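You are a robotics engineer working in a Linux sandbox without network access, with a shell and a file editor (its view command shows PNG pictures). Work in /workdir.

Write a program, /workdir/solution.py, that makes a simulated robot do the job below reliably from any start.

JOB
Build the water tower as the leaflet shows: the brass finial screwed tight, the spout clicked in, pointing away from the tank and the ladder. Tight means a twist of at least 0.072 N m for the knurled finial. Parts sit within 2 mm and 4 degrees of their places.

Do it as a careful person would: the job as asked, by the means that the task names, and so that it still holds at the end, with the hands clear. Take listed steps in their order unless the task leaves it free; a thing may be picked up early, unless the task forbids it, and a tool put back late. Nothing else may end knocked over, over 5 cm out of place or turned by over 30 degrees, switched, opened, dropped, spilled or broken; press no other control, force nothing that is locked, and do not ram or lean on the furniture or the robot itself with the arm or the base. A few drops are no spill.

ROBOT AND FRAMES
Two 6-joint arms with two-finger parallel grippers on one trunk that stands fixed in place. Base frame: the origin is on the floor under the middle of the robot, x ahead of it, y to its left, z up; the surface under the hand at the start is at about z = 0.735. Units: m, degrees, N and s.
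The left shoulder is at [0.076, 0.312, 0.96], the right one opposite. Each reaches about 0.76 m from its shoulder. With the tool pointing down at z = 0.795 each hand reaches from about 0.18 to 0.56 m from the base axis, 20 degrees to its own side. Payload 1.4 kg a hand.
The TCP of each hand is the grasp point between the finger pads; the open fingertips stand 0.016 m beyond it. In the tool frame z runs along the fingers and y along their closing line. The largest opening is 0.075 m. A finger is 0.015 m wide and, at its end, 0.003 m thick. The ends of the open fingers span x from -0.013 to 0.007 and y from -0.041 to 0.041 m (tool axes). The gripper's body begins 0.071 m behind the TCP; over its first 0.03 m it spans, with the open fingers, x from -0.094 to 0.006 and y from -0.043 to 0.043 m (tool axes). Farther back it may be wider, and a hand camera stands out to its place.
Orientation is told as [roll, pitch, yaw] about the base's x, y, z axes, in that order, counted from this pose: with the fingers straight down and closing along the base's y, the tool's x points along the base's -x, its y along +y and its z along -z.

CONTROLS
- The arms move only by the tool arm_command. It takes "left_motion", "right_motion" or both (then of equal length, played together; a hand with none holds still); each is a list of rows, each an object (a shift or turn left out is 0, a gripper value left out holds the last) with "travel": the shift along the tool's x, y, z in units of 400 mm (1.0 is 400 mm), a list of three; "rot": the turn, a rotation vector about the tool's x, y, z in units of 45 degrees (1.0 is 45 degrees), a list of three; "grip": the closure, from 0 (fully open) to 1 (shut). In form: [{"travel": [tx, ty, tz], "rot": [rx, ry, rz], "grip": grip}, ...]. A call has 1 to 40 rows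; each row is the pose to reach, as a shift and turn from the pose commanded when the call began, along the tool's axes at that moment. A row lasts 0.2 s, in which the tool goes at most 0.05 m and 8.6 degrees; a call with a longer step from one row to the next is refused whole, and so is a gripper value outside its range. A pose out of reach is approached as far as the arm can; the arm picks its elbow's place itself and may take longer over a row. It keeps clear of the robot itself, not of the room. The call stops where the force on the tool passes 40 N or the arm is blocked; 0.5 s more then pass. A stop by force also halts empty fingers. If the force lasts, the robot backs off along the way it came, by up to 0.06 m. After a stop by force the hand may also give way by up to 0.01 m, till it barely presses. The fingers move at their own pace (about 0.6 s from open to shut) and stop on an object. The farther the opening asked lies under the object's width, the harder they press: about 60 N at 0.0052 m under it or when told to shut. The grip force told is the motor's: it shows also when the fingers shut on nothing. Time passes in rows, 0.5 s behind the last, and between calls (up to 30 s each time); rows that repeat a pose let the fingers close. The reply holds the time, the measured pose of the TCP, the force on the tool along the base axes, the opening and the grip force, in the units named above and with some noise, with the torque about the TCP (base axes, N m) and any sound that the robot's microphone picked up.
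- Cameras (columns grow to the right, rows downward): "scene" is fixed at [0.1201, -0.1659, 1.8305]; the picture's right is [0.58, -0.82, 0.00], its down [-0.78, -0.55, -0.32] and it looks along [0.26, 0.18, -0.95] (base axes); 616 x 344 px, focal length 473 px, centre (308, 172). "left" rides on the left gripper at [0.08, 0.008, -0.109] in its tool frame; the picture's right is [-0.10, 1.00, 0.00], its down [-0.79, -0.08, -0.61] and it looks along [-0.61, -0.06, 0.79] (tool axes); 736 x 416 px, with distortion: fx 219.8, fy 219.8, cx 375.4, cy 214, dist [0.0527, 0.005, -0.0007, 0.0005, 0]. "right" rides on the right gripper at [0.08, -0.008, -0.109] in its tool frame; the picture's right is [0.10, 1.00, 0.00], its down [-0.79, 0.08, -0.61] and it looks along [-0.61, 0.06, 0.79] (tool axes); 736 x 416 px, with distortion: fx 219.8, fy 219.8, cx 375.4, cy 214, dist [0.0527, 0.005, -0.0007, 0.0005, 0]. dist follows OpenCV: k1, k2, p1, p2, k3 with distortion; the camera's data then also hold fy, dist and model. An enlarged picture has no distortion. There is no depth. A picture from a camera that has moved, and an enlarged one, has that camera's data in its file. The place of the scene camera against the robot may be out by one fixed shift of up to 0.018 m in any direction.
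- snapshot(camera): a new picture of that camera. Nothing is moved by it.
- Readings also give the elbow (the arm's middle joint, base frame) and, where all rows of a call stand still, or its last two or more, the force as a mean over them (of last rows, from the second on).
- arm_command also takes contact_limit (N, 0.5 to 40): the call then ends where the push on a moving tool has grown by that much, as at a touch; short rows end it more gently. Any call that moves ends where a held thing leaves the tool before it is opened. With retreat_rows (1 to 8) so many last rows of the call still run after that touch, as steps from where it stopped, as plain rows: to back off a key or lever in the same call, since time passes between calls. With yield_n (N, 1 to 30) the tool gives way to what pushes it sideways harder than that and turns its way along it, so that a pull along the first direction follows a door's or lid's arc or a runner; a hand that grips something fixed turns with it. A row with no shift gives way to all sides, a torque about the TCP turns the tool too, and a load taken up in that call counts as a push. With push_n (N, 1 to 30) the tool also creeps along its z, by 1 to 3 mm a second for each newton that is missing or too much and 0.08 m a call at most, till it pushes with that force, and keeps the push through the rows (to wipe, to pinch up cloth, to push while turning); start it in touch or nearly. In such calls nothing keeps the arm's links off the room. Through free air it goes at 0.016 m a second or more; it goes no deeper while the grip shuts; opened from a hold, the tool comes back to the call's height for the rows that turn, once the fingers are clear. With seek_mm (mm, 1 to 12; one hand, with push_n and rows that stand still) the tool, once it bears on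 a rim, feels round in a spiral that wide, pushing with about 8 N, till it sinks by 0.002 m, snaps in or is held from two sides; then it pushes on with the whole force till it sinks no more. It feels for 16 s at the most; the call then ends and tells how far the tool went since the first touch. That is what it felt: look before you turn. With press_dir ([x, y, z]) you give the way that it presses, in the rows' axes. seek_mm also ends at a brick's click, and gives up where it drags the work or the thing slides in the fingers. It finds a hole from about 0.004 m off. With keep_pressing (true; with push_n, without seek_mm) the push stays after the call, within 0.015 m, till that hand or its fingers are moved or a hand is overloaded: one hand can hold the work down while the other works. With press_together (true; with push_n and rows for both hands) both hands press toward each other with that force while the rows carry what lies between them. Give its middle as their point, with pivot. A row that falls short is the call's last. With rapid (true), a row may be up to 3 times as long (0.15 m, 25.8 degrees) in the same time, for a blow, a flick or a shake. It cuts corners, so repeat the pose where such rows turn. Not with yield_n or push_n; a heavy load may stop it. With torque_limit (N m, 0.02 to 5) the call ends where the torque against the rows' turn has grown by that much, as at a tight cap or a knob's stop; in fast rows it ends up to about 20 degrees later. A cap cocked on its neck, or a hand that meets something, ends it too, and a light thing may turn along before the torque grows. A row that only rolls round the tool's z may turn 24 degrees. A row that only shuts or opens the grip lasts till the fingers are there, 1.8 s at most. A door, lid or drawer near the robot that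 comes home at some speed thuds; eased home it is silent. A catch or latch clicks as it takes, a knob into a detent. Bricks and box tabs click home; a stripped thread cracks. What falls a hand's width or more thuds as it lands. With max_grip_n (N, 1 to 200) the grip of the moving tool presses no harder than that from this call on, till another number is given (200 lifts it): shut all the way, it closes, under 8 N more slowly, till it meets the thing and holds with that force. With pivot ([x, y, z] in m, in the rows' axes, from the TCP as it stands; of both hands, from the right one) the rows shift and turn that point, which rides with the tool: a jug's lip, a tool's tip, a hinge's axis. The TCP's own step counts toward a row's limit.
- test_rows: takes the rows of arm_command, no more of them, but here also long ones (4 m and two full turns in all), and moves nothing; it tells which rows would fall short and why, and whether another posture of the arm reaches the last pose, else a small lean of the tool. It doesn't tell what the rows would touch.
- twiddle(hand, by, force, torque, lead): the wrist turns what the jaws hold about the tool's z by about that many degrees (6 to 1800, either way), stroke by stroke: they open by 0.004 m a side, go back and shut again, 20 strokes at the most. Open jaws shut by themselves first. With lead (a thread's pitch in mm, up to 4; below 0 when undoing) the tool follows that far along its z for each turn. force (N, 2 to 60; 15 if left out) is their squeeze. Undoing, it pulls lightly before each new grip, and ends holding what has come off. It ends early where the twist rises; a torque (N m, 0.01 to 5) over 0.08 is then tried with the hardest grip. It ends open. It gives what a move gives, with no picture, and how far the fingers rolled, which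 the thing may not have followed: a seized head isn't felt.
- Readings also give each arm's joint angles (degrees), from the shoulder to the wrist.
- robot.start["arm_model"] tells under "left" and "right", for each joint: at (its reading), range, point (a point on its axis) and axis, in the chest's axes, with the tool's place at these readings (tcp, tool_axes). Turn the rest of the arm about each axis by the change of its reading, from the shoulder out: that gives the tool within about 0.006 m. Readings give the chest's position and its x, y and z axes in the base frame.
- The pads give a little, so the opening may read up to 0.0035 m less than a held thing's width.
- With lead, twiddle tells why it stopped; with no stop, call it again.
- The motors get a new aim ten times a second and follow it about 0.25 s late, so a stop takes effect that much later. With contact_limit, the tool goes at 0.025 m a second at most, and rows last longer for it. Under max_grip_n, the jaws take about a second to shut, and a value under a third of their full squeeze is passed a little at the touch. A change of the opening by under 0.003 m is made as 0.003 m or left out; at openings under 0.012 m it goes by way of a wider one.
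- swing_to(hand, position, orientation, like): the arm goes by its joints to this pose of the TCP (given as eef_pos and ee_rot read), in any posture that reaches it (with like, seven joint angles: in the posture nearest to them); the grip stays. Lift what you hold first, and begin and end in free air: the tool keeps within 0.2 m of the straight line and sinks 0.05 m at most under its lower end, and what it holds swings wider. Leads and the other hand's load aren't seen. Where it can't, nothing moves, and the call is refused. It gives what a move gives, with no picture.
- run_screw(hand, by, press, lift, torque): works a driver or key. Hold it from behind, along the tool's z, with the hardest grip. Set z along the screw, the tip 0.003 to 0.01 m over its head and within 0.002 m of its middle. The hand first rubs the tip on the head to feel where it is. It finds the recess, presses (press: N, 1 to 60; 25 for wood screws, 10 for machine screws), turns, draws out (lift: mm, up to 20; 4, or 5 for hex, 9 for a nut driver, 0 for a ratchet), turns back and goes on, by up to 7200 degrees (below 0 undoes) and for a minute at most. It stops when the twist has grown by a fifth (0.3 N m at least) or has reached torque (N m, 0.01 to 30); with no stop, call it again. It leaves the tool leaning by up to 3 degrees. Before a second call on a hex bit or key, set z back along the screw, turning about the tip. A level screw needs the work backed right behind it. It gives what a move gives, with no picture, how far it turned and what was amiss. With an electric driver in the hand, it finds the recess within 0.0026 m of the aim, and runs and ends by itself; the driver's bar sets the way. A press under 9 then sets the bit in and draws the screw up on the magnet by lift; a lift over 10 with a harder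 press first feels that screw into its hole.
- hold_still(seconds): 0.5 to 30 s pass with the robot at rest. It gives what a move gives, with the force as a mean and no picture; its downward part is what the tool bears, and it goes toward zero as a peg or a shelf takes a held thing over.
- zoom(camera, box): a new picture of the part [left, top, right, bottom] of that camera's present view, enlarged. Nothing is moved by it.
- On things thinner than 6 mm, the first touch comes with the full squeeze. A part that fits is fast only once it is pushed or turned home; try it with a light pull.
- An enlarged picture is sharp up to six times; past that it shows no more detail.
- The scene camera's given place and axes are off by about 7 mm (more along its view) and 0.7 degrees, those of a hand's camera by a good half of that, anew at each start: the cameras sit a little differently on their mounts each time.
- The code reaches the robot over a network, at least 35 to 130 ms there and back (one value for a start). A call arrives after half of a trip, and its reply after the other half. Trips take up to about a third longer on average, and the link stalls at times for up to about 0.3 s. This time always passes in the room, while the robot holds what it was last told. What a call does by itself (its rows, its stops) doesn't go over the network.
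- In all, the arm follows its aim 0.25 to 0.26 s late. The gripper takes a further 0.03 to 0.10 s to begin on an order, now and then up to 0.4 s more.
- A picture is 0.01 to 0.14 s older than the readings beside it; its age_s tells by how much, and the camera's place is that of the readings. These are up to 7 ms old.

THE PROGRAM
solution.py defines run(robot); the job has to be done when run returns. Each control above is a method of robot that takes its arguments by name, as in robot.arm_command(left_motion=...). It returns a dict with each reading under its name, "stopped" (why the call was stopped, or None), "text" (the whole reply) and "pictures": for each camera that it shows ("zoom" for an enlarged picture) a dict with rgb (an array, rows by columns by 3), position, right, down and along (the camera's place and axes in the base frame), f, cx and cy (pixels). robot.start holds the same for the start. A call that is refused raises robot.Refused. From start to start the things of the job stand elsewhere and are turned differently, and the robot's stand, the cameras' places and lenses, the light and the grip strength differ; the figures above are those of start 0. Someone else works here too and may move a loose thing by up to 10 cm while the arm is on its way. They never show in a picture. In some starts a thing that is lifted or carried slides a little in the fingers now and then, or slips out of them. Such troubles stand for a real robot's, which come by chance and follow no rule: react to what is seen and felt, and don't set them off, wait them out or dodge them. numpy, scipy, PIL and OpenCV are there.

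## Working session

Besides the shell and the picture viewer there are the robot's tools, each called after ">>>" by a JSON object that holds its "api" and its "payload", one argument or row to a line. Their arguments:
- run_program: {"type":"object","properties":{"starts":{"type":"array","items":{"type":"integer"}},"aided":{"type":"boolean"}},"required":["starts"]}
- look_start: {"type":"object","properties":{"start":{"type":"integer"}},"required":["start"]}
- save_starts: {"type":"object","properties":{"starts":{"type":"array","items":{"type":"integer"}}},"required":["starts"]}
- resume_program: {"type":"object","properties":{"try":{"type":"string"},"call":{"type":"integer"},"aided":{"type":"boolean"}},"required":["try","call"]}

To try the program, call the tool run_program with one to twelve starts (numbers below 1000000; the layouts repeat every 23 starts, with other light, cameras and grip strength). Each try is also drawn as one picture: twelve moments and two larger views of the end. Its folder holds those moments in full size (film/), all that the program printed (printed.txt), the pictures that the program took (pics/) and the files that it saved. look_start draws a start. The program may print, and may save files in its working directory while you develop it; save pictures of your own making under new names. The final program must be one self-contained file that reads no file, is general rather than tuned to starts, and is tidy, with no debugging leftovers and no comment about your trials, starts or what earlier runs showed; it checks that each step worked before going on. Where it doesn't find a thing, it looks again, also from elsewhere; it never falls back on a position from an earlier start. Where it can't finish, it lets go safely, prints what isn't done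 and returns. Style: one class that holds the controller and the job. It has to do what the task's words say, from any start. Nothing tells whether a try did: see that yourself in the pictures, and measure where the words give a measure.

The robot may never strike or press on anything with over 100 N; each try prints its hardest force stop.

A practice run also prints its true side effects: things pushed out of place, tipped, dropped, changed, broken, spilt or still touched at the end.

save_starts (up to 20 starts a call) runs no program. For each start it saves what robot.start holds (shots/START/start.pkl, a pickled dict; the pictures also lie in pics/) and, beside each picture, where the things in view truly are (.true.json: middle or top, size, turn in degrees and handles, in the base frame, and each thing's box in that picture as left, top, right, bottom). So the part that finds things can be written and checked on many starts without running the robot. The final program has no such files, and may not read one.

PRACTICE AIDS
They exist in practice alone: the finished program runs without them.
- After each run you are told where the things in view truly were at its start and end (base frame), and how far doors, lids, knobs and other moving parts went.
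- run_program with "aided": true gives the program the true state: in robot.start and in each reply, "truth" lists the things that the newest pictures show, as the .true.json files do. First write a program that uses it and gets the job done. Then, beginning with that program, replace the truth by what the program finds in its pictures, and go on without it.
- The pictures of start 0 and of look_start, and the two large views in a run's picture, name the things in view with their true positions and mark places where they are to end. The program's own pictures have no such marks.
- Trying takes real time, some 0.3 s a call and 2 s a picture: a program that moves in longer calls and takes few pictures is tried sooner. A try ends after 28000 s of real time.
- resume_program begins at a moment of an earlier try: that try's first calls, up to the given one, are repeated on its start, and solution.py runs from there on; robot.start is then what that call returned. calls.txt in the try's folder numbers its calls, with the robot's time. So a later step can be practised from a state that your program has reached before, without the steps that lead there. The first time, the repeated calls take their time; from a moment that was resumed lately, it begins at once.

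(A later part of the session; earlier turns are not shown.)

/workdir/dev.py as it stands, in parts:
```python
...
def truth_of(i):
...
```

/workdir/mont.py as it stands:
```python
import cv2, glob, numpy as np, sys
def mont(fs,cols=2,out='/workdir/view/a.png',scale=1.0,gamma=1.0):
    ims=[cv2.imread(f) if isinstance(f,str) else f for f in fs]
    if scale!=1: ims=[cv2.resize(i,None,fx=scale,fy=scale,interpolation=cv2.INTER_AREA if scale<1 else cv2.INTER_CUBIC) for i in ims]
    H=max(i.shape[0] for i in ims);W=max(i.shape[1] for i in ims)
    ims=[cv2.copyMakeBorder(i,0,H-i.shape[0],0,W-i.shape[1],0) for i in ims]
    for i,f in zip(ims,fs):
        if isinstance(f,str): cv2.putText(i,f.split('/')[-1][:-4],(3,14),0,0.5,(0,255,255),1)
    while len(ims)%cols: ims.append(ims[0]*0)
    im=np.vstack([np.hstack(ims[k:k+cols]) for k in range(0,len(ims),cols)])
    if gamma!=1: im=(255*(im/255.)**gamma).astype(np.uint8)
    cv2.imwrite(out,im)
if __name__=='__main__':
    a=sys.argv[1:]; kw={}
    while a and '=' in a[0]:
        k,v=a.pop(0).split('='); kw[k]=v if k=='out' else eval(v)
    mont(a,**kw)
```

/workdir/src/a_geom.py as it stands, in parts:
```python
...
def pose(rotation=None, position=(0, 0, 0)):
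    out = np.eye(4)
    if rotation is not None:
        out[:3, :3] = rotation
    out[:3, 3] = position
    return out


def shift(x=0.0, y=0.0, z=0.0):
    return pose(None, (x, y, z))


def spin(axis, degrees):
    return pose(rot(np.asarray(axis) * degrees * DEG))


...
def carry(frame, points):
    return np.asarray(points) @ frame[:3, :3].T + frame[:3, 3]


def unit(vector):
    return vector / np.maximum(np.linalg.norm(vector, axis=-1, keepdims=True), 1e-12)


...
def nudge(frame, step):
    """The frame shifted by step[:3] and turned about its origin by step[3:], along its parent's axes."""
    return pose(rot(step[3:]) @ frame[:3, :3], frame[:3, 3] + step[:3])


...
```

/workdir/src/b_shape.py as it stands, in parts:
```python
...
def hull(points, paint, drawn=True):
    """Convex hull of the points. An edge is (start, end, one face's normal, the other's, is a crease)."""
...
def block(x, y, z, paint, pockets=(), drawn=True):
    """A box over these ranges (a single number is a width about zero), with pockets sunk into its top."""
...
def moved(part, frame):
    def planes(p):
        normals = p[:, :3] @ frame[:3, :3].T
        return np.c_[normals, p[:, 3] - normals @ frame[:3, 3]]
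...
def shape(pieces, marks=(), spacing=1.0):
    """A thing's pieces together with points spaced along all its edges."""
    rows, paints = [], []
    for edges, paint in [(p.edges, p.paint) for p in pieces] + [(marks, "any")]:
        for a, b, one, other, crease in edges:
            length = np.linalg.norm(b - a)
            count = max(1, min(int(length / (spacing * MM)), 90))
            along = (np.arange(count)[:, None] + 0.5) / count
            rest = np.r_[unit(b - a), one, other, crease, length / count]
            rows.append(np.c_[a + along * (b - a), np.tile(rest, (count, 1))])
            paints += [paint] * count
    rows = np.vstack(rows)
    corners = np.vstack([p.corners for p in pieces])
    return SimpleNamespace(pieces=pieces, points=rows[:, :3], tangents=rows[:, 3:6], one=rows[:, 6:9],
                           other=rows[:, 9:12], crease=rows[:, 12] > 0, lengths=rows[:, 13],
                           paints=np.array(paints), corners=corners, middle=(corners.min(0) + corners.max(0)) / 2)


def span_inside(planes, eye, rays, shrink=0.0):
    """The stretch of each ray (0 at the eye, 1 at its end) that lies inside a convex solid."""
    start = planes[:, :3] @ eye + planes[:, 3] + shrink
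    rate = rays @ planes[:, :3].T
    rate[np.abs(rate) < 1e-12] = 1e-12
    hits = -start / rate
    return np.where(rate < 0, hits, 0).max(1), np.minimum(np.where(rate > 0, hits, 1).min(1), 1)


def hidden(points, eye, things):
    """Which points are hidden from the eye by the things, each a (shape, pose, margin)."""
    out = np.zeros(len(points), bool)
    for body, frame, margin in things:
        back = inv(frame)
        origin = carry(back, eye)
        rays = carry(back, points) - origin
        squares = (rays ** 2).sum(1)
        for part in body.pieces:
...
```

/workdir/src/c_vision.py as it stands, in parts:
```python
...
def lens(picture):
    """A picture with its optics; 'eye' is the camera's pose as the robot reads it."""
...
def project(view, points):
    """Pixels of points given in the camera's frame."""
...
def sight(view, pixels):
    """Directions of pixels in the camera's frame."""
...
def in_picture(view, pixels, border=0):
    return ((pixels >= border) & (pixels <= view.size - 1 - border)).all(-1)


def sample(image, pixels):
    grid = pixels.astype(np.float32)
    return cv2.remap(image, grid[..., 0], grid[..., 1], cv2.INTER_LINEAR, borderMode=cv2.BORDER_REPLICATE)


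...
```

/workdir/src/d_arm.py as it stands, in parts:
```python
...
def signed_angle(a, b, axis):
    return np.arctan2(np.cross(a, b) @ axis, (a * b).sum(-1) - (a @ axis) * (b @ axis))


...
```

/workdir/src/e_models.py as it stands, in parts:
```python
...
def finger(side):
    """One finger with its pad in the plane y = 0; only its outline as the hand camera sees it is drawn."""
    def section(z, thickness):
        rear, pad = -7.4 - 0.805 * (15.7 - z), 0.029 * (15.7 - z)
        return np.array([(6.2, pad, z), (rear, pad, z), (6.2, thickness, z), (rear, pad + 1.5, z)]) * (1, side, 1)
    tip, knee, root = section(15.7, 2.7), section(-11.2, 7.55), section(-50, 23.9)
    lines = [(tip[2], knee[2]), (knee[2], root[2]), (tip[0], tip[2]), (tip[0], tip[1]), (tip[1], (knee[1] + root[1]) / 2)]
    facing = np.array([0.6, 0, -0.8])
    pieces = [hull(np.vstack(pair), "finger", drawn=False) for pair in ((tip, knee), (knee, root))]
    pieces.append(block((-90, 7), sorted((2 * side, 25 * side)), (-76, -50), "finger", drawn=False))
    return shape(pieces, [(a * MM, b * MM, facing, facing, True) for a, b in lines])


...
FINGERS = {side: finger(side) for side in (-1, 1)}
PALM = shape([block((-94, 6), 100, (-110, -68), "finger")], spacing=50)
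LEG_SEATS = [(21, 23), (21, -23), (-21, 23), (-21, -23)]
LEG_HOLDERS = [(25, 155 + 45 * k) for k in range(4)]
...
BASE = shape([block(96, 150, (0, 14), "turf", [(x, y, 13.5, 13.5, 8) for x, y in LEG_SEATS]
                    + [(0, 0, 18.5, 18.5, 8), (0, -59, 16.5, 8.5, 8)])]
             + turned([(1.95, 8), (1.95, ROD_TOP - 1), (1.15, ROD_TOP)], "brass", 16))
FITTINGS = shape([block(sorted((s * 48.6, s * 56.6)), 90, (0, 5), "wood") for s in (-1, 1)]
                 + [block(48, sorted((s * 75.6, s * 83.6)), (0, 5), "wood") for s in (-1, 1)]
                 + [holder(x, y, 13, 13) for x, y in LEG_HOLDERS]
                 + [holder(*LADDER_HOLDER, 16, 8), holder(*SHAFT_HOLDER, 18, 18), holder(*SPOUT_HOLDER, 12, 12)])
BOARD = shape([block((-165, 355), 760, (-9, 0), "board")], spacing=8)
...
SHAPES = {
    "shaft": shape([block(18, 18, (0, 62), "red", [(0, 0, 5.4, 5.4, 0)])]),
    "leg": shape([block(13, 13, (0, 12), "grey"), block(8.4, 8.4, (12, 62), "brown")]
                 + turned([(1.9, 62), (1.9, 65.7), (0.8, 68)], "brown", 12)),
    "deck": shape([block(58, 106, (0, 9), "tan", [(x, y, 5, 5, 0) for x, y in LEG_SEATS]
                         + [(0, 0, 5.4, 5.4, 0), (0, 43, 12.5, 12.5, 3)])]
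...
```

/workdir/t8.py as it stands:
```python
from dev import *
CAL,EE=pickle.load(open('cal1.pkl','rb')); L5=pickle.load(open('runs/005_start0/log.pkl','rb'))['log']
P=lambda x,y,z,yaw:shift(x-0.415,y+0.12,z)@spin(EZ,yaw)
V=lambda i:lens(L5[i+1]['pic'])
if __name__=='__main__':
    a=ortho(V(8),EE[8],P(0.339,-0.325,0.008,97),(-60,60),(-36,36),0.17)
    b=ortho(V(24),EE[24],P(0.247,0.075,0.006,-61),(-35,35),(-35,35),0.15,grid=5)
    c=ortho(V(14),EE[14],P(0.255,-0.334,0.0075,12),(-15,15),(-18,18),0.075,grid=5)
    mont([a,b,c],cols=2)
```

View /workdir/view/scenes0.png

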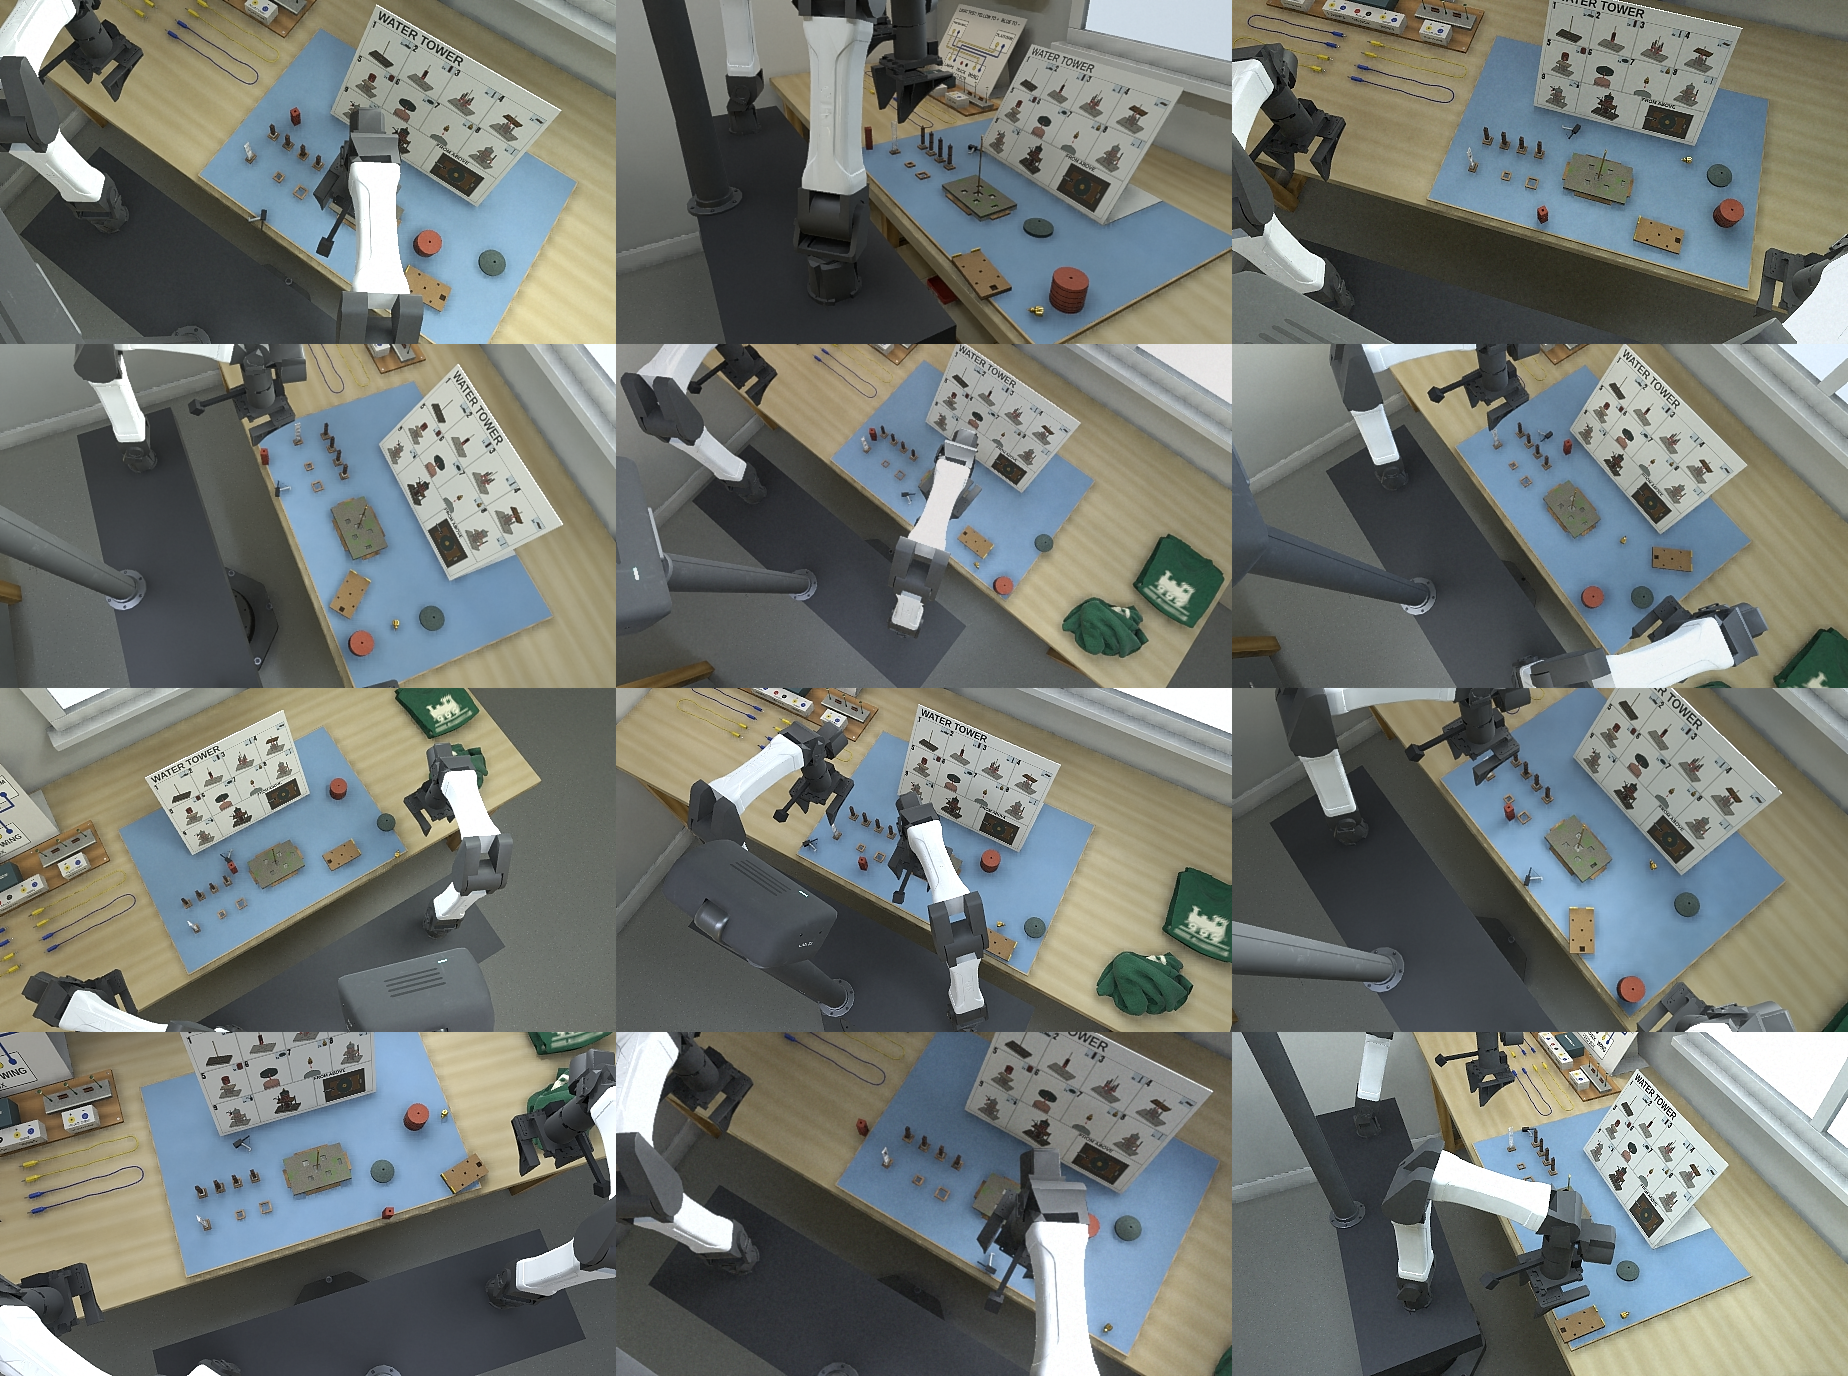

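```bash
cd /workdir; head -50 runs/006_start0/printed.txt; sed -n 1,12p runs/006_start0/calls.txt | cut -c1-260; cat t9.py | head -40
```

```text
0 1 [-1.3  1.  -0.1] [0.1, -29.9, 20.4] [-2.6, -1.1, -0.5]
0 1 [-1.7  0.1  0.1] [0.1, -29.9, 20.3] [-2.8, -1.4, 0.3]
0 1 [-1.8  0.8  0.1] [0.1, -30.0, 20.3] [-2.8, -1.4, -0.5]
0 1 [-1.   0.4 -0.1] [0.1, -30.0, 20.2] [-4.1, -0.6, 0.7]
0 -1 [-0.2  0.7  0. ] [0.1, -30.0, 20.3] [1.1, 0.5, 0.6]
0 -1 [-0.3  0.6 -0.6] [0.1, -29.9, 20.3] [4.0, 0.2, 0.3]
0 -1 [ 0.8  0.3 -0.5] [0.1, -29.9, 20.2] [2.2, 1.3, -1.4]
0 -1 [-0.6  0.1 -0.7] [0.1, -29.8, 20.3] [4.1, 0.8, -0.1]
0 -0.3 [-0.3  0.1 -0.8] [0.1, -29.8, 20.3] [3.2, 0.7, 0.4]
0 -0.3 [-0.1  0.1 -0.8] [0.1, -29.8, 20.3] [3.2, 0.5, 0.3]
0 -0.3 [-0.1  0.9 -1. ] [0.1, -29.8, 20.3] [-0.3, -0.5, -1.6]
0 0.3 [-0.3  0.9 -0.8] [0.2, -29.8, 20.3] [0.8, 0.8, -0.3]
0 0.3 [-0.6  0.9 -0.8] [0.2, -29.8, 20.3] [0.4, 0.4, -0.3]
0 0.3 [-0.9  0.9 -0.8] [0.2, -29.8, 20.3] [0.8, 0.7, -0.3]
1 1 [-0.8  0.6 -0.4] [0.1, -29.8, 20.3] [-0.3, -0.6, -1.0]
1 1 [-1.1  0.6 -0.3] [0.2, -29.8, 20.4] [-1.4, -1.1, -1.4]
1 1 [-0.2  0.7  0.5] [0.1, -30.0, 20.4] [-2.2, -1.5, 0.3]
1 1 [-0.2  0.2  0.8] [0.2, -30.0, 20.4] [-3.4, -0.5, 0.2]
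1 -1 [0.  0.7 0.7] [0.2, -30.1, 20.3] [0.0, 0.2, 1.9]
1 -1 [-0.2  0.5 -0.1] [0.2, -30.0, 20.1] [-1.4, 0.1, 0.5]
1 -1 [ 0.1  0.3 -0.1] [0.2, -30.0, 19.9] [-1.1, 0.3, -0.5]
1 -1 [0.2 0.7 0. ] [0.2, -30.0, 19.9] [0.0, 1.5, -0.4]
1 -0.3 [0.3 0.6 0. ] [0.2, -30.0, 19.8] [0.1, 0.9, -0.4]
1 -0.3 [0.3 0.9 0. ] [0.2, -30.0, 19.8] [0.5, 0.9, -0.5]
1 -0.3 [0.8 0.6 0.3] [0.2, -30.0, 19.7] [-1.3, -0.1, -1.0]
1 0.3 [0.7 0.6 0.4] [0.2, -30.0, 19.8] [-1.1, -0.1, -1.2]
1 0.3 [ 0.9 -0.1  0.2] [0.2, -30.0, 19.7] [-2.5, 0.3, -0.6]
1 0.3 [ 1.  -0.5  0.3] [0.2, -30.0, 19.7] [-2.3, -0.2, -0.6]
2 1 [ 1.  -0.2 -0.4] [0.2, -30.1, 19.8] [-0.2, -0.3, -2.0]
2 1 [1.3 0.7 0. ] [0.2, -30.1, 19.8] [-0.6, -0.2, -2.0]
2 1 [ 0.9  0.4 -0.1] [0.2, -30.1, 19.8] [0.8, 0.0, -2.6]
2 1 [ 1.   0.7 -0.4] [0.2, -30.1, 19.8] [-0.4, 0.3, -2.9]
2 -1 [0.9 0.9 0.3] [0.2, -30.0, 19.9] [0.0, 0.2, -0.2]
2 -1 [0.8 0.9 0.7] [0.2, -30.0, 19.9] [1.3, 0.3, 1.9]
2 -1 [-0.2  0.9  0.8] [0.2, -29.9, 19.9] [1.7, 0.7, 1.3]
2 -1 [-0.3  0.9  1. ] [0.2, -29.9, 19.9] [1.8, 0.6, 1.3]
2 -0.3 [0.3 0.4 0.8] [0.2, -30.0, 19.9] [0.2, -0.1, 1.0]
2 -0.3 [0.2 0.4 1.1] [0.2, -29.9, 19.9] [-1.9, -0.9, 1.4]
2 -0.3 [-0.1  0.1  0.2] [0.2, -29.9, 19.8] [-1.4, 0.2, -0.6]
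2 0.3 [-0.2  0.6 -0. ] [0.2, -30.0, 19.9] [-2.5, 0.2, -0.1]
2 0.3 [0. 0. 0.] [0.2, -30.0, 19.8] [-1.4, 0.1, -1.2]
2 0.3 [ 0.1  0.  -0.3] [0.2, -30.0, 19.8] [-1.1, -0.1, -1.8]
1 3.4 s arm_command
2 6.5 s arm_command
3 7.5 s arm_command
4 7.5 s zoom
5 7.5 s zoom
6 8.7 s arm_command
7 8.7 s zoom
8 8.8 s zoom
9 10.1 s arm_command
10 10.2 s zoom
11 10.2 s zoom
12 11.6 s arm_command
from t8 import *
ims=[]
def go(build,par,T,idx,cov,fixed=(),sc=2):
    vs=[V(i) for i in idx]; eyes=[EE[i] for i in idx]
    b=lambda p:[(build(SimpleNamespace(**p)),np.eye(4))]
    f=fit(list(zip(vs,eyes))[:1],[(b(par)[0][0],T)],T[:3,3],cov); T=f.motion@T
    eyes=[fitcam([v],inv(T)@e,b(par),spread(1.2,0.25))[0] for v,e in zip(vs,eyes)]
    par,eyes=bundle(b,par,[k for k in par if k not in fixed],[[v] for v in vs],eyes,covs=[spread(1.5,0.5)]*len(vs),iters=8)
    im=draw(vs[-1],eyes[-1],b(par),scale=sc,crop=10); ims.append(im)
    return par
def deck(p):
    pk=[(sx*21,sy*23,p.hw,p.hw,0) for sx in(-1,1) for sy in(-1,1)]+[(0,0,p.cw,p.cw,0),(0,p.py,p.pw,p.pw,p.pf)]
    return shape([block(p.w,p.l,(0,p.h),'a',pk)]+[block(sorted((s*p.r0,s*p.r1)),(p.ry0,p.ry1),(p.h,p.rh),'a') for s in(-1,1)])
go(deck,dict(hw=5,cw=5.2,py=43,pw=12.5,pf=2,w=58,l=106,h=8,r0=10,r1=29,ry0=-53,ry1=-50.5,rh=14),P(0.339,-0.325,0,187),[8,12,10],spread((2,2,1),(0.3,0.3,2)),sc=1.5)
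def spout(p):
    c=p.c
    ps=[hull([(a*(6-c),b*(6-c),0) for a in(-1,1) for b in(-1,1)]+[(a*6,b*6,z) for a in(-1,1) for b in(-1,1) for z in(p.ch,p.h)],'a')]
    return shape(ps+tube((0,0,p.h),(0,0,p.top),p.mr,'a')+tube((0,p.y0,p.z0),(0,p.y1,p.z1),p.pr,'a')+tube((0,p.y2,p.z2),(0,p.y3,p.z3),p.pr,'a'))
T=P(0.247,0.075,0.006,-61)@shift(0.0155,0.022)@pose(np.c_[EZ*1,-EX,-EY]@np.diag([1,1,1]))
print(np.linalg.det(T))
go(spout,dict(c=0.8,ch=0.8,h=23,top=46.5,mr=2,y0=4,z0=17,y1=32,z1=28,pr=2.5,y2=32,z2=29.5,y3=34,z3=22),T,[24,28,26],spread((1.5,1.5,0.7),(0.5,0.5,3)),fixed=('y0',),sc=2.5)
def fin(p): return shape(turned([(p.r0,0),(p.r0,1),(p.r1,1.05),(p.r1,p.h1),(p.r0,p.h1+0.05),(p.r0,p.h2),(p.rn,p.hn),(p.rb,p.hb),(p.rb,p.hb2),(p.rc,p.hc),(p.rt,p.top)],'a',24))
T=P(0.255,-0.334,0.0072,12)@shift(0,0.0125)@pose(np.c_[EX,EZ,-EY])
go(fin,dict(r0=7,r1=7.5,h1=10,h2=11,rn=2.8,hn=13.5,rb=4.5,hb=16,hb2=17.5,rc=1.8,hc=20,rt=0.4,top=25),T,[14,16],spread((1.5,1.5,0.7),(1,1,3)),fixed=('r1',),sc=2.5)
def tank(p): return shape(turned([(p.r,0),(p.r,p.h)],'a',32),ring(p.hr,p.h))
go(tank,dict(r=27,h=50,hr=2.6),P(0.422,-0.277,0,0),[12,10],spread((2,2,1),(0.3,0.3,0.1)),fixed=('h',))
def roof(p): return shape(turned([(p.r,0),(p.r,p.h),(p.rt,p.top)],'a',32),ring(p.hr,p.top))
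go(roof,dict(r=29.5,h=8,rt=4,top=20,hr=2.6),P(0.476,-0.421,0,0),[22],spread((2,2,1),(0.3,0.3,0.1)),fixed=('r',))
def shaft(p): return shape([block(p.w,p.w,(0,p.h),'a',[(0,0,p.hw,p.hw,0)])])
go(shaft,dict(w=18,h=62,hw=5.2),P(0.502,0.147,0,-24),[32,36],spread((2,2,1),(0.3,0.3,2)),fixed=('h',))
mont(ims,cols=3)
```

```bash
cd /workdir; python3 - <<'E'
import re
s=open('src/b_shape.py').read()
s=s.replace('''    return SimpleNamespace(pieces=pieces, points=rows[:, :3], tangents=rows[:, 3:6], one=rows[:, 6:9],
                           other=rows[:, 9:12], crease=rows[:, 12] > 0, lengths=rows[:, 13],
                           paints=np.array(paints), corners=corners, middle=(corners.min(0) + corners.max(0)) / 2)
''','''    return SimpleNamespace(pieces=pieces, points=rows[:, :3], tangents=rows[:, 3:6], one=rows[:, 6:9],
                           other=rows[:, 9:12], crease=rows[:, 12] > 0, lengths=rows[:, 13],
                           paints=np.array(paints), corners=corners, middle=(corners.min(0) + corners.max(0)) / 2)


def skin(body):
    """Points spread over a shape's edges and flat tops, for clearance checks."""
    points = [body.corners, body.points]
    for part in body.pieces:
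        low, high = part.corners.min(0), part.corners.max(0)
        grid = np.mgrid[low[0]:high[0]:5 * MM, low[1]:high[1]:5 * MM].reshape(2, -1).T
        for height in (low[2], high[2]):
            layer = np.c_[grid, np.full(len(grid), height)]
            points.append(layer[depth_outside(part.planes, layer) < 1e-6])
    points = np.vstack(points)
    return points[np.unique(np.floor(points / (3 * MM)), axis=0, return_index=True)[1]]


def depth_outside(planes, points):
    """A lower bound on the distance of points from a convex solid; negative inside."""
    return (points @ planes[:, :3].T + planes[:, 3]).max(-1)
''')
open('src/b_shape.py','w').write(s)
s=open('src/e_models.py').read()
s=s.replace('''    pieces = [hull(np.vstack(pair), "finger", drawn=False) for pair in ((tip, knee), (knee, root))]
    pieces.append(block((-90, 7), sorted((2 * side, 25 * side)), (-76, -50), "finger", drawn=False))
''','''    plate = [(x, side * y, z) for x in (-90, 6.2) for y in (2, 24) for z in (-72, -62)]
    pieces = [hull(np.vstack(pair), "finger", drawn=False) for pair in ((tip, knee), (knee, root), (root, plate))]
''')
s=s.replace('''PALM = shape([block((-94, 6), 100, (-110, -68), "finger")], spacing=50)
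''','''PALM = shape([block((-94, 6), 100, (-118, -68), "finger")], spacing=50)
''')
open('src/e_models.py','w').write(s)
E
cat > src/f_plan.py <<'E'
# ---------------------------------------------------------------- grasps and resting poses

def leaning(azimuth, tilt):
    """A tool pose whose fingers lean from straight down by 'tilt' toward 'azimuth', with the camera trailing."""
    return spin(EZ, azimuth) @ spin(EY, -tilt) @ pose(DOWN)


def grasps(azimuths, width, heights, tilts=range(-140, 150, 10), depths=(4, 9), penalty=0.0, along=0):
    """Tool poses in a part's frame, each with the part's width between the pads and a cost."""
    return [(spin(EZ, azimuth) @ shift(along * MM, 0, height * MM) @ leaning(0, tilt)
             @ shift((0.3 * depth - 0.5) * MM, 0, (depth - 15.7) * MM), width * MM,
             penalty + 0.25 * max(9 - depth, 0) / 5 + 0.012 * (height - heights[0]) + 0.003 * abs(tilt - 25))
            for azimuth in azimuths for height in heights for tilt in tilts for depth in depths]


def resting(body, turn):
    """The part, turned like this, resting on the plane z = 0 with its middle over the origin."""
    middle = carry(turn, body.middle)
    return shift(-middle[0], -middle[1], -carry(turn, body.corners)[:, 2].min()) @ turn


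def kind(name, symmetry, choices, turns, paints):
    body = SHAPES[name]
    low, high = body.corners.min(0) / MM, body.corners.max(0) / MM
    tools, widths, costs = (np.array(column) for column in zip(*choices))
    return SimpleNamespace(name=name, body=body, skin=skin(body), box=block(*zip(low, high), "any", drawn=False),
                           symmetry=symmetry, twins=np.array([spin(EZ, 360 * k / symmetry) for k in range(symmetry)]),
                           grasps=tools, widths=widths, costs=costs, paints=paints,
                           rests=[resting(body, turn) for turn in turns])


UPRIGHT, PRONE, SUPINE = np.eye(4), spin(EY, 90), spin(EY, -90)
ROUND = 24
STEEP = range(-30, 70, 10)
KINDS = {k.name: k for k in [
    kind("shaft", 4, grasps([0], 18, (40, 50), range(-100, 100, 5), (5, 12)), [UPRIGHT, PRONE], ["red"]),
    kind("leg", 4, grasps([0], 8.4, (28, 36, 44, 52), range(-100, 100, 5), (4, 9)), [UPRIGHT, PRONE], ["brown", "grey"]),
    kind("deck", 1, grasps([90, -90], 58, (5,), STEEP, (0, 2, 7)), [UPRIGHT], ["tan", "yellow"]),
    kind("tank", ROUND, grasps([0], 54, (25, 36), range(-100, 100, 10), (12,)), [UPRIGHT, PRONE], ["red"]),
    kind("roof", ROUND, grasps([0], 59, (5,), STEEP, (0, 2)), [UPRIGHT], ["green"]),
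    kind("finial", ROUND, grasps([0], 15, (6,), depths=(0, 2, 5)), [UPRIGHT, PRONE], ["brass"]),
    kind("ladder", 2, grasps([90], 14, (28, 40, 55), range(-100, 100, 10))
         + grasps([0], 3, (28, 45, 65, 86), range(-100, 100, 10), penalty=0.5),
         [UPRIGHT, spin(EX, 90)], ["white", "grey"]),
    kind("spout", 1, grasps([90, -90], 12, (17,), range(-30, 90, 10), (2, 5))
         + grasps([0, 180], 3.9, (37,), depths=(0, 2, 4), penalty=0.5), [PRONE, SUPINE, UPRIGHT], ["black", "white"]),
]}


# ---------------------------------------------------------------- clearance

# Convex pieces of the hand in the tool's frame, each with the extra room that it should be given.
HAND_BODY = [(block((-94, 6), 90, (-98, -68), "any", drawn=False), 2 * MM),
             (block((-92, -70), 30, (-118, -98), "any", drawn=False), 3 * MM),
             (block((-76, -13), 62, (-205, -98), "any", drawn=False), 3 * MM),
             (block((-13, 85), 24, (-138, -126), "any", drawn=False), 2 * MM),
             (moved(block(25, 41, (-26, 0), "any", drawn=False), shift(0.08, 0, -0.109) @ spin(EY, -38)), 2 * MM)]
HAND_SPACE = block((-120, 130), 170, (-250, 40), "any", drawn=False)
PEDESTAL = block((-300, 178), 900, (700, 870), "any", drawn=False)
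LINK_RADIUS = 45 * MM


def hand_solid(width, load=()):
    """The hand at this opening, with the pieces that it carries, as stacked planes and as corner points."""
    pieces = [(moved(p, shift(y=side * width / 2)), 0.0) for side in (-1, 1) for p in FINGERS[side].pieces]
    pieces += HAND_BODY + [(p, 0.0) for p in load]
    return SimpleNamespace(planes=np.vstack([p.planes - (0, 0, 0, room) for p, room in pieces]),
                           starts=np.cumsum([0] + [len(p.planes) for p, _ in pieces[:-1]]),
                           corners=np.vstack([p.corners for p, _ in pieces]),
                           rooms=np.concatenate([np.full(len(p.corners), room) for p, room in pieces]))


def wall_clearance(solid, tools, walls):
    corners = solid.corners @ tools[:, :3, :3].transpose(0, 2, 1) + tools[:, None, :3, 3]
    return np.min([(depth_outside(planes, corners) - solid.rooms).min(1) for planes in walls], axis=0)


def point_clearance(solid, tool, points):
    local = (points - tool[:3, 3]) @ tool[:3, :3]
    low, high = solid.corners.min(0) - 20 * MM, solid.corners.max(0) + 20 * MM
    local = local[((local > low) & (local < high)).all(1)]
    if not len(local):
        return 20 * MM
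    return np.maximum.reduceat(solid.planes[:, :3] @ local.T + solid.planes[:, 3:], solid.starts).min()


def joint_room(links, q):
    """Degrees left to the nearest joint limit or to the stretched arm; negative out of reach."""
    upper, fore = np.diff(links.points[1:4], axis=0)
    bend = q[:, 2] - links.at[2] + signed_angle(upper, fore, links.axes[1])
    room = np.c_[q - links.limits[:, 0], links.limits[:, 1] - q, (bend - 12 * DEG) / 2].min(1) / DEG
    return np.nan_to_num(room, nan=-1.0)


def between(start, end, step, turn=4.0):
    """Poses on the straight way to 'end', at most 'step' metres and 'turn' degrees apart."""
    way = gap(start, end)
    count = int(np.ceil(max(np.linalg.norm(way[:3]) / step, np.linalg.norm(way[3:]) / (turn * DEG), 1)))
    return [nudge(start, way * (k + 1) / count) for k in range(count)]


def backed_off(tool, distance):
    """The tool drawn back along the fingers and upward."""
    away = EZ - tool[:3, 2]
    return shift(*(distance * unit(away - tool[:3, 1] * (away @ tool[:3, 1])))) @ tool
E
cat > src/g_find.py <<'E'
# ---------------------------------------------------------------- finding things by colour and outline

# Ranges of log(red / green), log(blue / green) and log(green), all relative to the blue board.
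PAINTS = {"red": ((0.60, -0.70, -2.5), (1.50, -0.10, 0.3)), "brown": ((0.35, -0.70, -2.2), (0.80, -0.25, -0.4)),
          "tan": ((0.34, -0.80, -1.4), (0.62, -0.42, 0.5)), "yellow": ((0.20, -2.50, -1.0), (0.60, -0.70, 0.8)),
          "green": ((-0.12, -0.36, -1.5), (0.14, -0.10, -0.1)), "brass": ((0.15, -2.50, -1.8), (0.65, -0.52, 0.9)),
          "black": ((0.08, -0.26, -2.2), (0.32, 0.02, -0.45)), "grey": ((0.12, -0.40, -1.0), (0.34, -0.10, 0.5)),
          "white": ((0.10, -0.28, -0.5), (0.32, -0.05, 0.9))}


def bluish(colours):
    return np.abs(np.log(np.maximum(colours[..., 2], 1) / np.maximum(colours[..., 0], 1)) - 0.48) < 0.27


def locate_board(views, height):
    """Where the tower's rod stands in the robot's frame, from the blue in these pictures."""
    step = 6 * MM
    x, y = np.meshgrid(np.arange(0.0, 1.1, step), np.arange(-0.8, 0.8, step), indexing="ij")
    points = np.stack([x, y, 0 * x + height], -1)
    blue = np.zeros(x.shape, bool)
    for view in views:
        local = carry(inv(view.eye), points)
        pixels = project(view, local)
        blue |= (local[..., 2] > 0.05) & in_picture(view, pixels) & bluish(sample(view.image, pixels))
    low, high = BOARD.corners.min(0), BOARD.corners.max(0)
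    u, v = np.meshgrid(*(np.arange(low[k] - 8 * step, high[k] + 8 * step, step) for k in (0, 1)), indexing="ij")
    board = (u > low[0]) & (u < high[0]) & (v > low[1]) & (v < high[1])
    covered = ((np.abs(u) < 0.048) & (np.abs(v) < 0.075)) | ((u > 0.154) & (np.abs(v) < 0.211))
    template = np.where(board & ~covered, 1.0, -1.0).astype(np.float32)
    match = cv2.matchTemplate(blue.astype(np.float32), template, cv2.TM_CCORR)
    i, j = np.unravel_index(match.argmax(), match.shape)
    return np.array([x[i, j] - u[0, 0], y[i, j] - v[0, 0], height])


def board_tint(view, eye):
    """The board's colour in this picture, or None if too little of it shows."""
    points = np.mgrid[-0.15:0.15:0.012, -0.36:0.36:0.012, 0:1].reshape(3, -1).T
    local = carry(inv(eye), points)
    pixels = project(view, local)
    pixels = pixels[(local[:, 2] > 0.05) & in_picture(view, pixels)]
    colours = sample(view.image, pixels[None])[0] if len(pixels) else np.zeros((0, 3))
    colours = colours[bluish(colours)]
    return np.median(colours, axis=0) if len(colours) > 60 else None


def painted(view, tint, paints):
    logs = np.log(np.maximum(view.image, 3) / tint).astype(np.float32)
    tones = np.dstack([logs[..., 0] - logs[..., 1], logs[..., 2] - logs[..., 1], logs[..., 1]])
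    return np.any([cv2.inRange(tones, *PAINTS[paint]) > 0 for paint in paints], axis=0)


def on_plane(view, eye, pixels, height):
    """Where the pixels' rays meet a level plane; rays that miss it end far off."""
    rays = sight(view, pixels) @ eye[:3, :3].T
    reach = (height - eye[2, 3]) / np.minimum(rays[:, 2], -1e-6)
    return eye[:3, 3] + rays * np.where(reach > 0, np.minimum(reach, 9.0), 9.0)[:, None]


def ground(point):
    """Height of the board or the table under this point."""
    return 0.0 if point[0] > -0.168 and abs(point[1]) < 0.381 else -9 * MM


def unexplained(view, eye, mask, known, height):
    """The mask without the pixels that show known things or lie outside the work area."""
    rows, columns = np.nonzero(mask)
    out = np.zeros(mask.shape, bool)
    if len(rows):
        points = on_plane(view, eye, np.c_[columns, rows], height)
        keep = np.flatnonzero((np.abs(points[:, 0] - 0.04) < 0.225 + height) & (np.abs(points[:, 1]) < 0.5))
        keep = keep[~hidden(on_plane(view, eye, np.c_[columns, rows][keep], 0.0), eye[:3, 3], known)]
        out[rows[keep], columns[keep]] = True
    return out


def colour_spots(view, eye, tint, part_kind, known):
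    """Places of patches in the part's main colour, each with how far its size is from the part's."""
    height = carry(part_kind.rests[0], part_kind.body.middle)[2]
    mask = unexplained(view, eye, painted(view, tint, part_kind.paints[:1]), known, height)
    mask = cv2.morphologyEx(mask.astype(np.uint8), cv2.MORPH_OPEN, np.ones((3, 3), np.uint8))
    mask = cv2.morphologyEx(mask, cv2.MORPH_CLOSE, np.ones((5, 5), np.uint8))
    _, _, stats, centres = cv2.connectedComponentsWithStats(mask)
    spots = []
    for area, centre in zip(stats[1:, 4], centres[1:]):
        point = on_plane(view, eye, centre, height)[0]
        drawn = silhouette(view, eye, part_kind.body, shift(*point[:2]) @ part_kind.rests[0])
        ratio = area / max(drawn[0].sum(), 1)
        if 0.12 < ratio < 4:
            spots.append((point, abs(np.log(ratio / 0.8))))
    return spots


def silhouette(view, eye, body, frame, scale=1.0):
    """A mask of the thing as the camera sees it, and the pixel of the mask's corner."""
    local = inv(eye) @ frame
    outlines = [np.clip(project(view, carry(local, p.corners)), -2000, 2000) * scale for p in body.pieces]
    corner = np.floor(np.vstack(outlines).min(0))
    size = np.ceil(np.vstack(outlines).max(0) - corner).astype(int) + 1
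    mask = np.zeros(size[::-1], np.uint8)
    for points in outlines:
        cv2.fillConvexPoly(mask, cv2.convexHull(((points - corner) * 8).astype(np.int32)), 1, shift=3)
    return mask, corner


def likely_poses(view, eye, tint, part_kind, spot, known, count=5):
    """Resting poses near the spot whose silhouettes best cover the part's colours, with the share covered."""
    body = part_kind.body
    size = np.ptp(body.corners, axis=0).max() * view.f[0] / np.linalg.norm(spot - eye[:3, 3])
    scale, pad = min(1.0, 70 / size), 120
    colour = painted(view, tint, part_kind.paints)
    value = np.where(colour, 0.15, -1.0) + 0.85 * unexplained(view, eye, colour, known, spot[2])
    value = np.pad(cv2.resize(value.astype(np.float32), None, fx=scale, fy=scale, interpolation=cv2.INTER_AREA), pad,
                   constant_values=-0.3)
    reach, found = int(0.6 * size * scale) + 4, []
    for rest in part_kind.rests:
        period = 360 // part_kind.symmetry if rest[2, 2] > 0.9 else 360
        for yaw in range(0, period, 15):
            frame = shift(spot[0], spot[1], ground(spot)) @ spin(EZ, yaw) @ rest
            mask, corner = silhouette(view, eye, body, frame, scale)
            left, top = np.maximum(corner.astype(int) + pad - reach, 0)
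            window = value[top:top + mask.shape[0] + 2 * reach, left:left + mask.shape[1] + 2 * reach]
            if window.shape[0] < mask.shape[0] or window.shape[1] < mask.shape[1]:
                continue
            _, best, _, at = cv2.minMaxLoc(cv2.matchTemplate(window, mask.astype(np.float32), cv2.TM_CCORR))
            middle = carry(frame, body.middle)
            pixel = project(view, carry(inv(eye), middle)) + (np.add(at, (left, top)) - pad - corner) / scale
            moved_to = on_plane(view, eye, pixel, middle[2])[0]
            found.append((best, shift(*(moved_to - middle)) @ frame, 0.5 + 0.5 * best / mask.sum()))
    found.sort(key=lambda row: -row[0])
    return [(frame, share) for best, frame, share in found[:count] if best > 0.7 * found[0][0] and share > 0.55]


def fit_part(views, part_kind, frame, cov, blockers):
    """The fit of one part near this pose, with the pose that it gives."""
    found = fit(views, [(part_kind.body, frame)], carry(frame, part_kind.body.middle), cov, blockers, limit=320)
    found.pose = found.motion @ frame
    return found
E
cat > t14.py <<'E'
from dev import *
t=time.time()
W=[(BASE,np.eye(4)),(FITTINGS,np.eye(4)),(BOARD,np.eye(4))]
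for i in range(26):
    s=pickle.load(open(f'shots/{i}/start.pkl','rb')); O,T=truth_of(i)
    vs=[lens(s['pictures'][c]) for c in('scene','right','left')]
    print(i,((locate_board(vs,0.744)-O)/MM)[:2],((locate_board(vs[:1],0.744)-O)/MM)[:2],((locate_board(vs[1:],0.744)-O)/MM)[:2],[np.log(t_[2]/t_[0]).round(2) for v in vs if (t_:=board_tint(v,shift(*-O)@v.eye)) is not None])
print(time.time()-t,{k:(len(v.skin),len(v.grasps)) for k,v in KINDS.items()})
E
time python3 t14.py
```

```text
0 [  2. -12.] [8. 0.] [  2. -24.] [np.float32(0.38), np.float32(0.43), np.float32(0.45)]
1 [  0. -14.] [12. -2.] [ -6. -26.] [np.float32(0.38), np.float32(0.36), np.float32(0.42)]
2 [-14.   0.] [-14. -12.] [-14.  24.] [np.float32(0.38), np.float32(0.33), np.float32(0.36)]
3 [-14.   8.] [-2. 20.] [-38. -16.] [np.float32(0.4), np.float32(0.36), np.float32(0.41)]
4 [-6.  6.] [-18. -18.] [12. 36.] [np.float32(0.37), np.float32(0.42), np.float32(0.38)]
5 [ 20. -10.] [  8. -22.] [26. -4.] [np.float32(0.42), np.float32(0.36), np.float32(0.47)]
6 [-12.  26.] [-18.  32.] [18. -4.] [np.float32(0.38), np.float32(0.37), np.float32(0.37)]
7 [14.  2.] [8. 2.] [14.  2.] [np.float32(0.41), np.float32(0.45), np.float32(0.43)]
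8 [12. -4.] [6. 8.] [ 18. -10.] [np.float32(0.42), np.float32(0.47), np.float32(0.43)]
9 [ -6. -16.] [ 24. -16.] [-24. -10.] [np.float32(0.41), np.float32(0.36), np.float32(0.37)]
10 [18.  6.] [18. -6.] [12. 42.] [np.float32(0.44), np.float32(0.38), np.float32(0.31)]
11 [ 4. 18.] [ 4. 24.] [-2.  0.] [np.float32(0.43), np.float32(0.41), np.float32(0.31)]
12 [ 12. -18.] [ 18. -30.] [12.  6.] [np.float32(0.42), np.float32(0.41), np.float32(0.37)]
13 [ 6. 14.] [36. 14.] [ 0. 14.] [np.float32(0.34), np.float32(0.3), np.float32(0.35)]
14 [-6.  8.] [-6. -4.] [-6. 20.] [np.float32(0.39), np.float32(0.4), np.float32(0.39)]
15 [  0. -16.] [ 12. -28.] [-6. 20.] [np.float32(0.43), np.float32(0.44), np.float32(0.39)]
16 [ 8. -8.] [ 20. -20.] [ 8. -8.] [np.float32(0.46), np.float32(0.39), np.float32(0.51)]
17 [-2. 34.] [10. 28.] [-8. 94.] [np.float32(0.44), np.float32(0.45), np.float32(0.42)]
18 [ 0. -4.] [0. 8.] [  0. -10.] [np.float32(0.35), np.float32(0.37), np.float32(0.33)]
19 [-12.   6.] [-24.   6.] [-6.  6.] [np.float32(0.34), np.float32(0.35), np.float32(0.42)]
20 [-4. -6.] [  8. -12.] [-10.   0.] [np.float32(0.43), np.float32(0.4), np.float32(0.43)]
21 [12.  4.] [ 6. -8.] [12. 64.] [np.float32(0.45), np.float32(0.43), np.float32(0.41)]
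22 [ 6. -8.] [ 6. 52.] [  0. -14.] [np.float32(0.3), np.float32(0.45), np.float32(0.43)]
23 [8. 0.] [ 2. 12.] [ 20. -18.] [np.float32(0.35), np.float32(0.37), np.float32(0.31)]
24 [12. 16.] [24. 10.] [ 6. 22.] [np.float32(0.33), np.float32(0.34), np.float32(0.32)]
25 [-2. 18.] [34. 12.] [-20.  24.] [np.float32(0.42), np.float32(0.42), np.float32(0.46)]
1.4516522884368896 {'shaft': (156, 160), 'leg': (154, 320), 'deck': (775, 60), 'tank': (776, 40), 'roof': (630, 20), 'finial': (129, 87), 'ladder': (260, 280), 'spout': (170, 222)}
real	0m2.518s
user	0m2.142s
sys	0m0.258s
```

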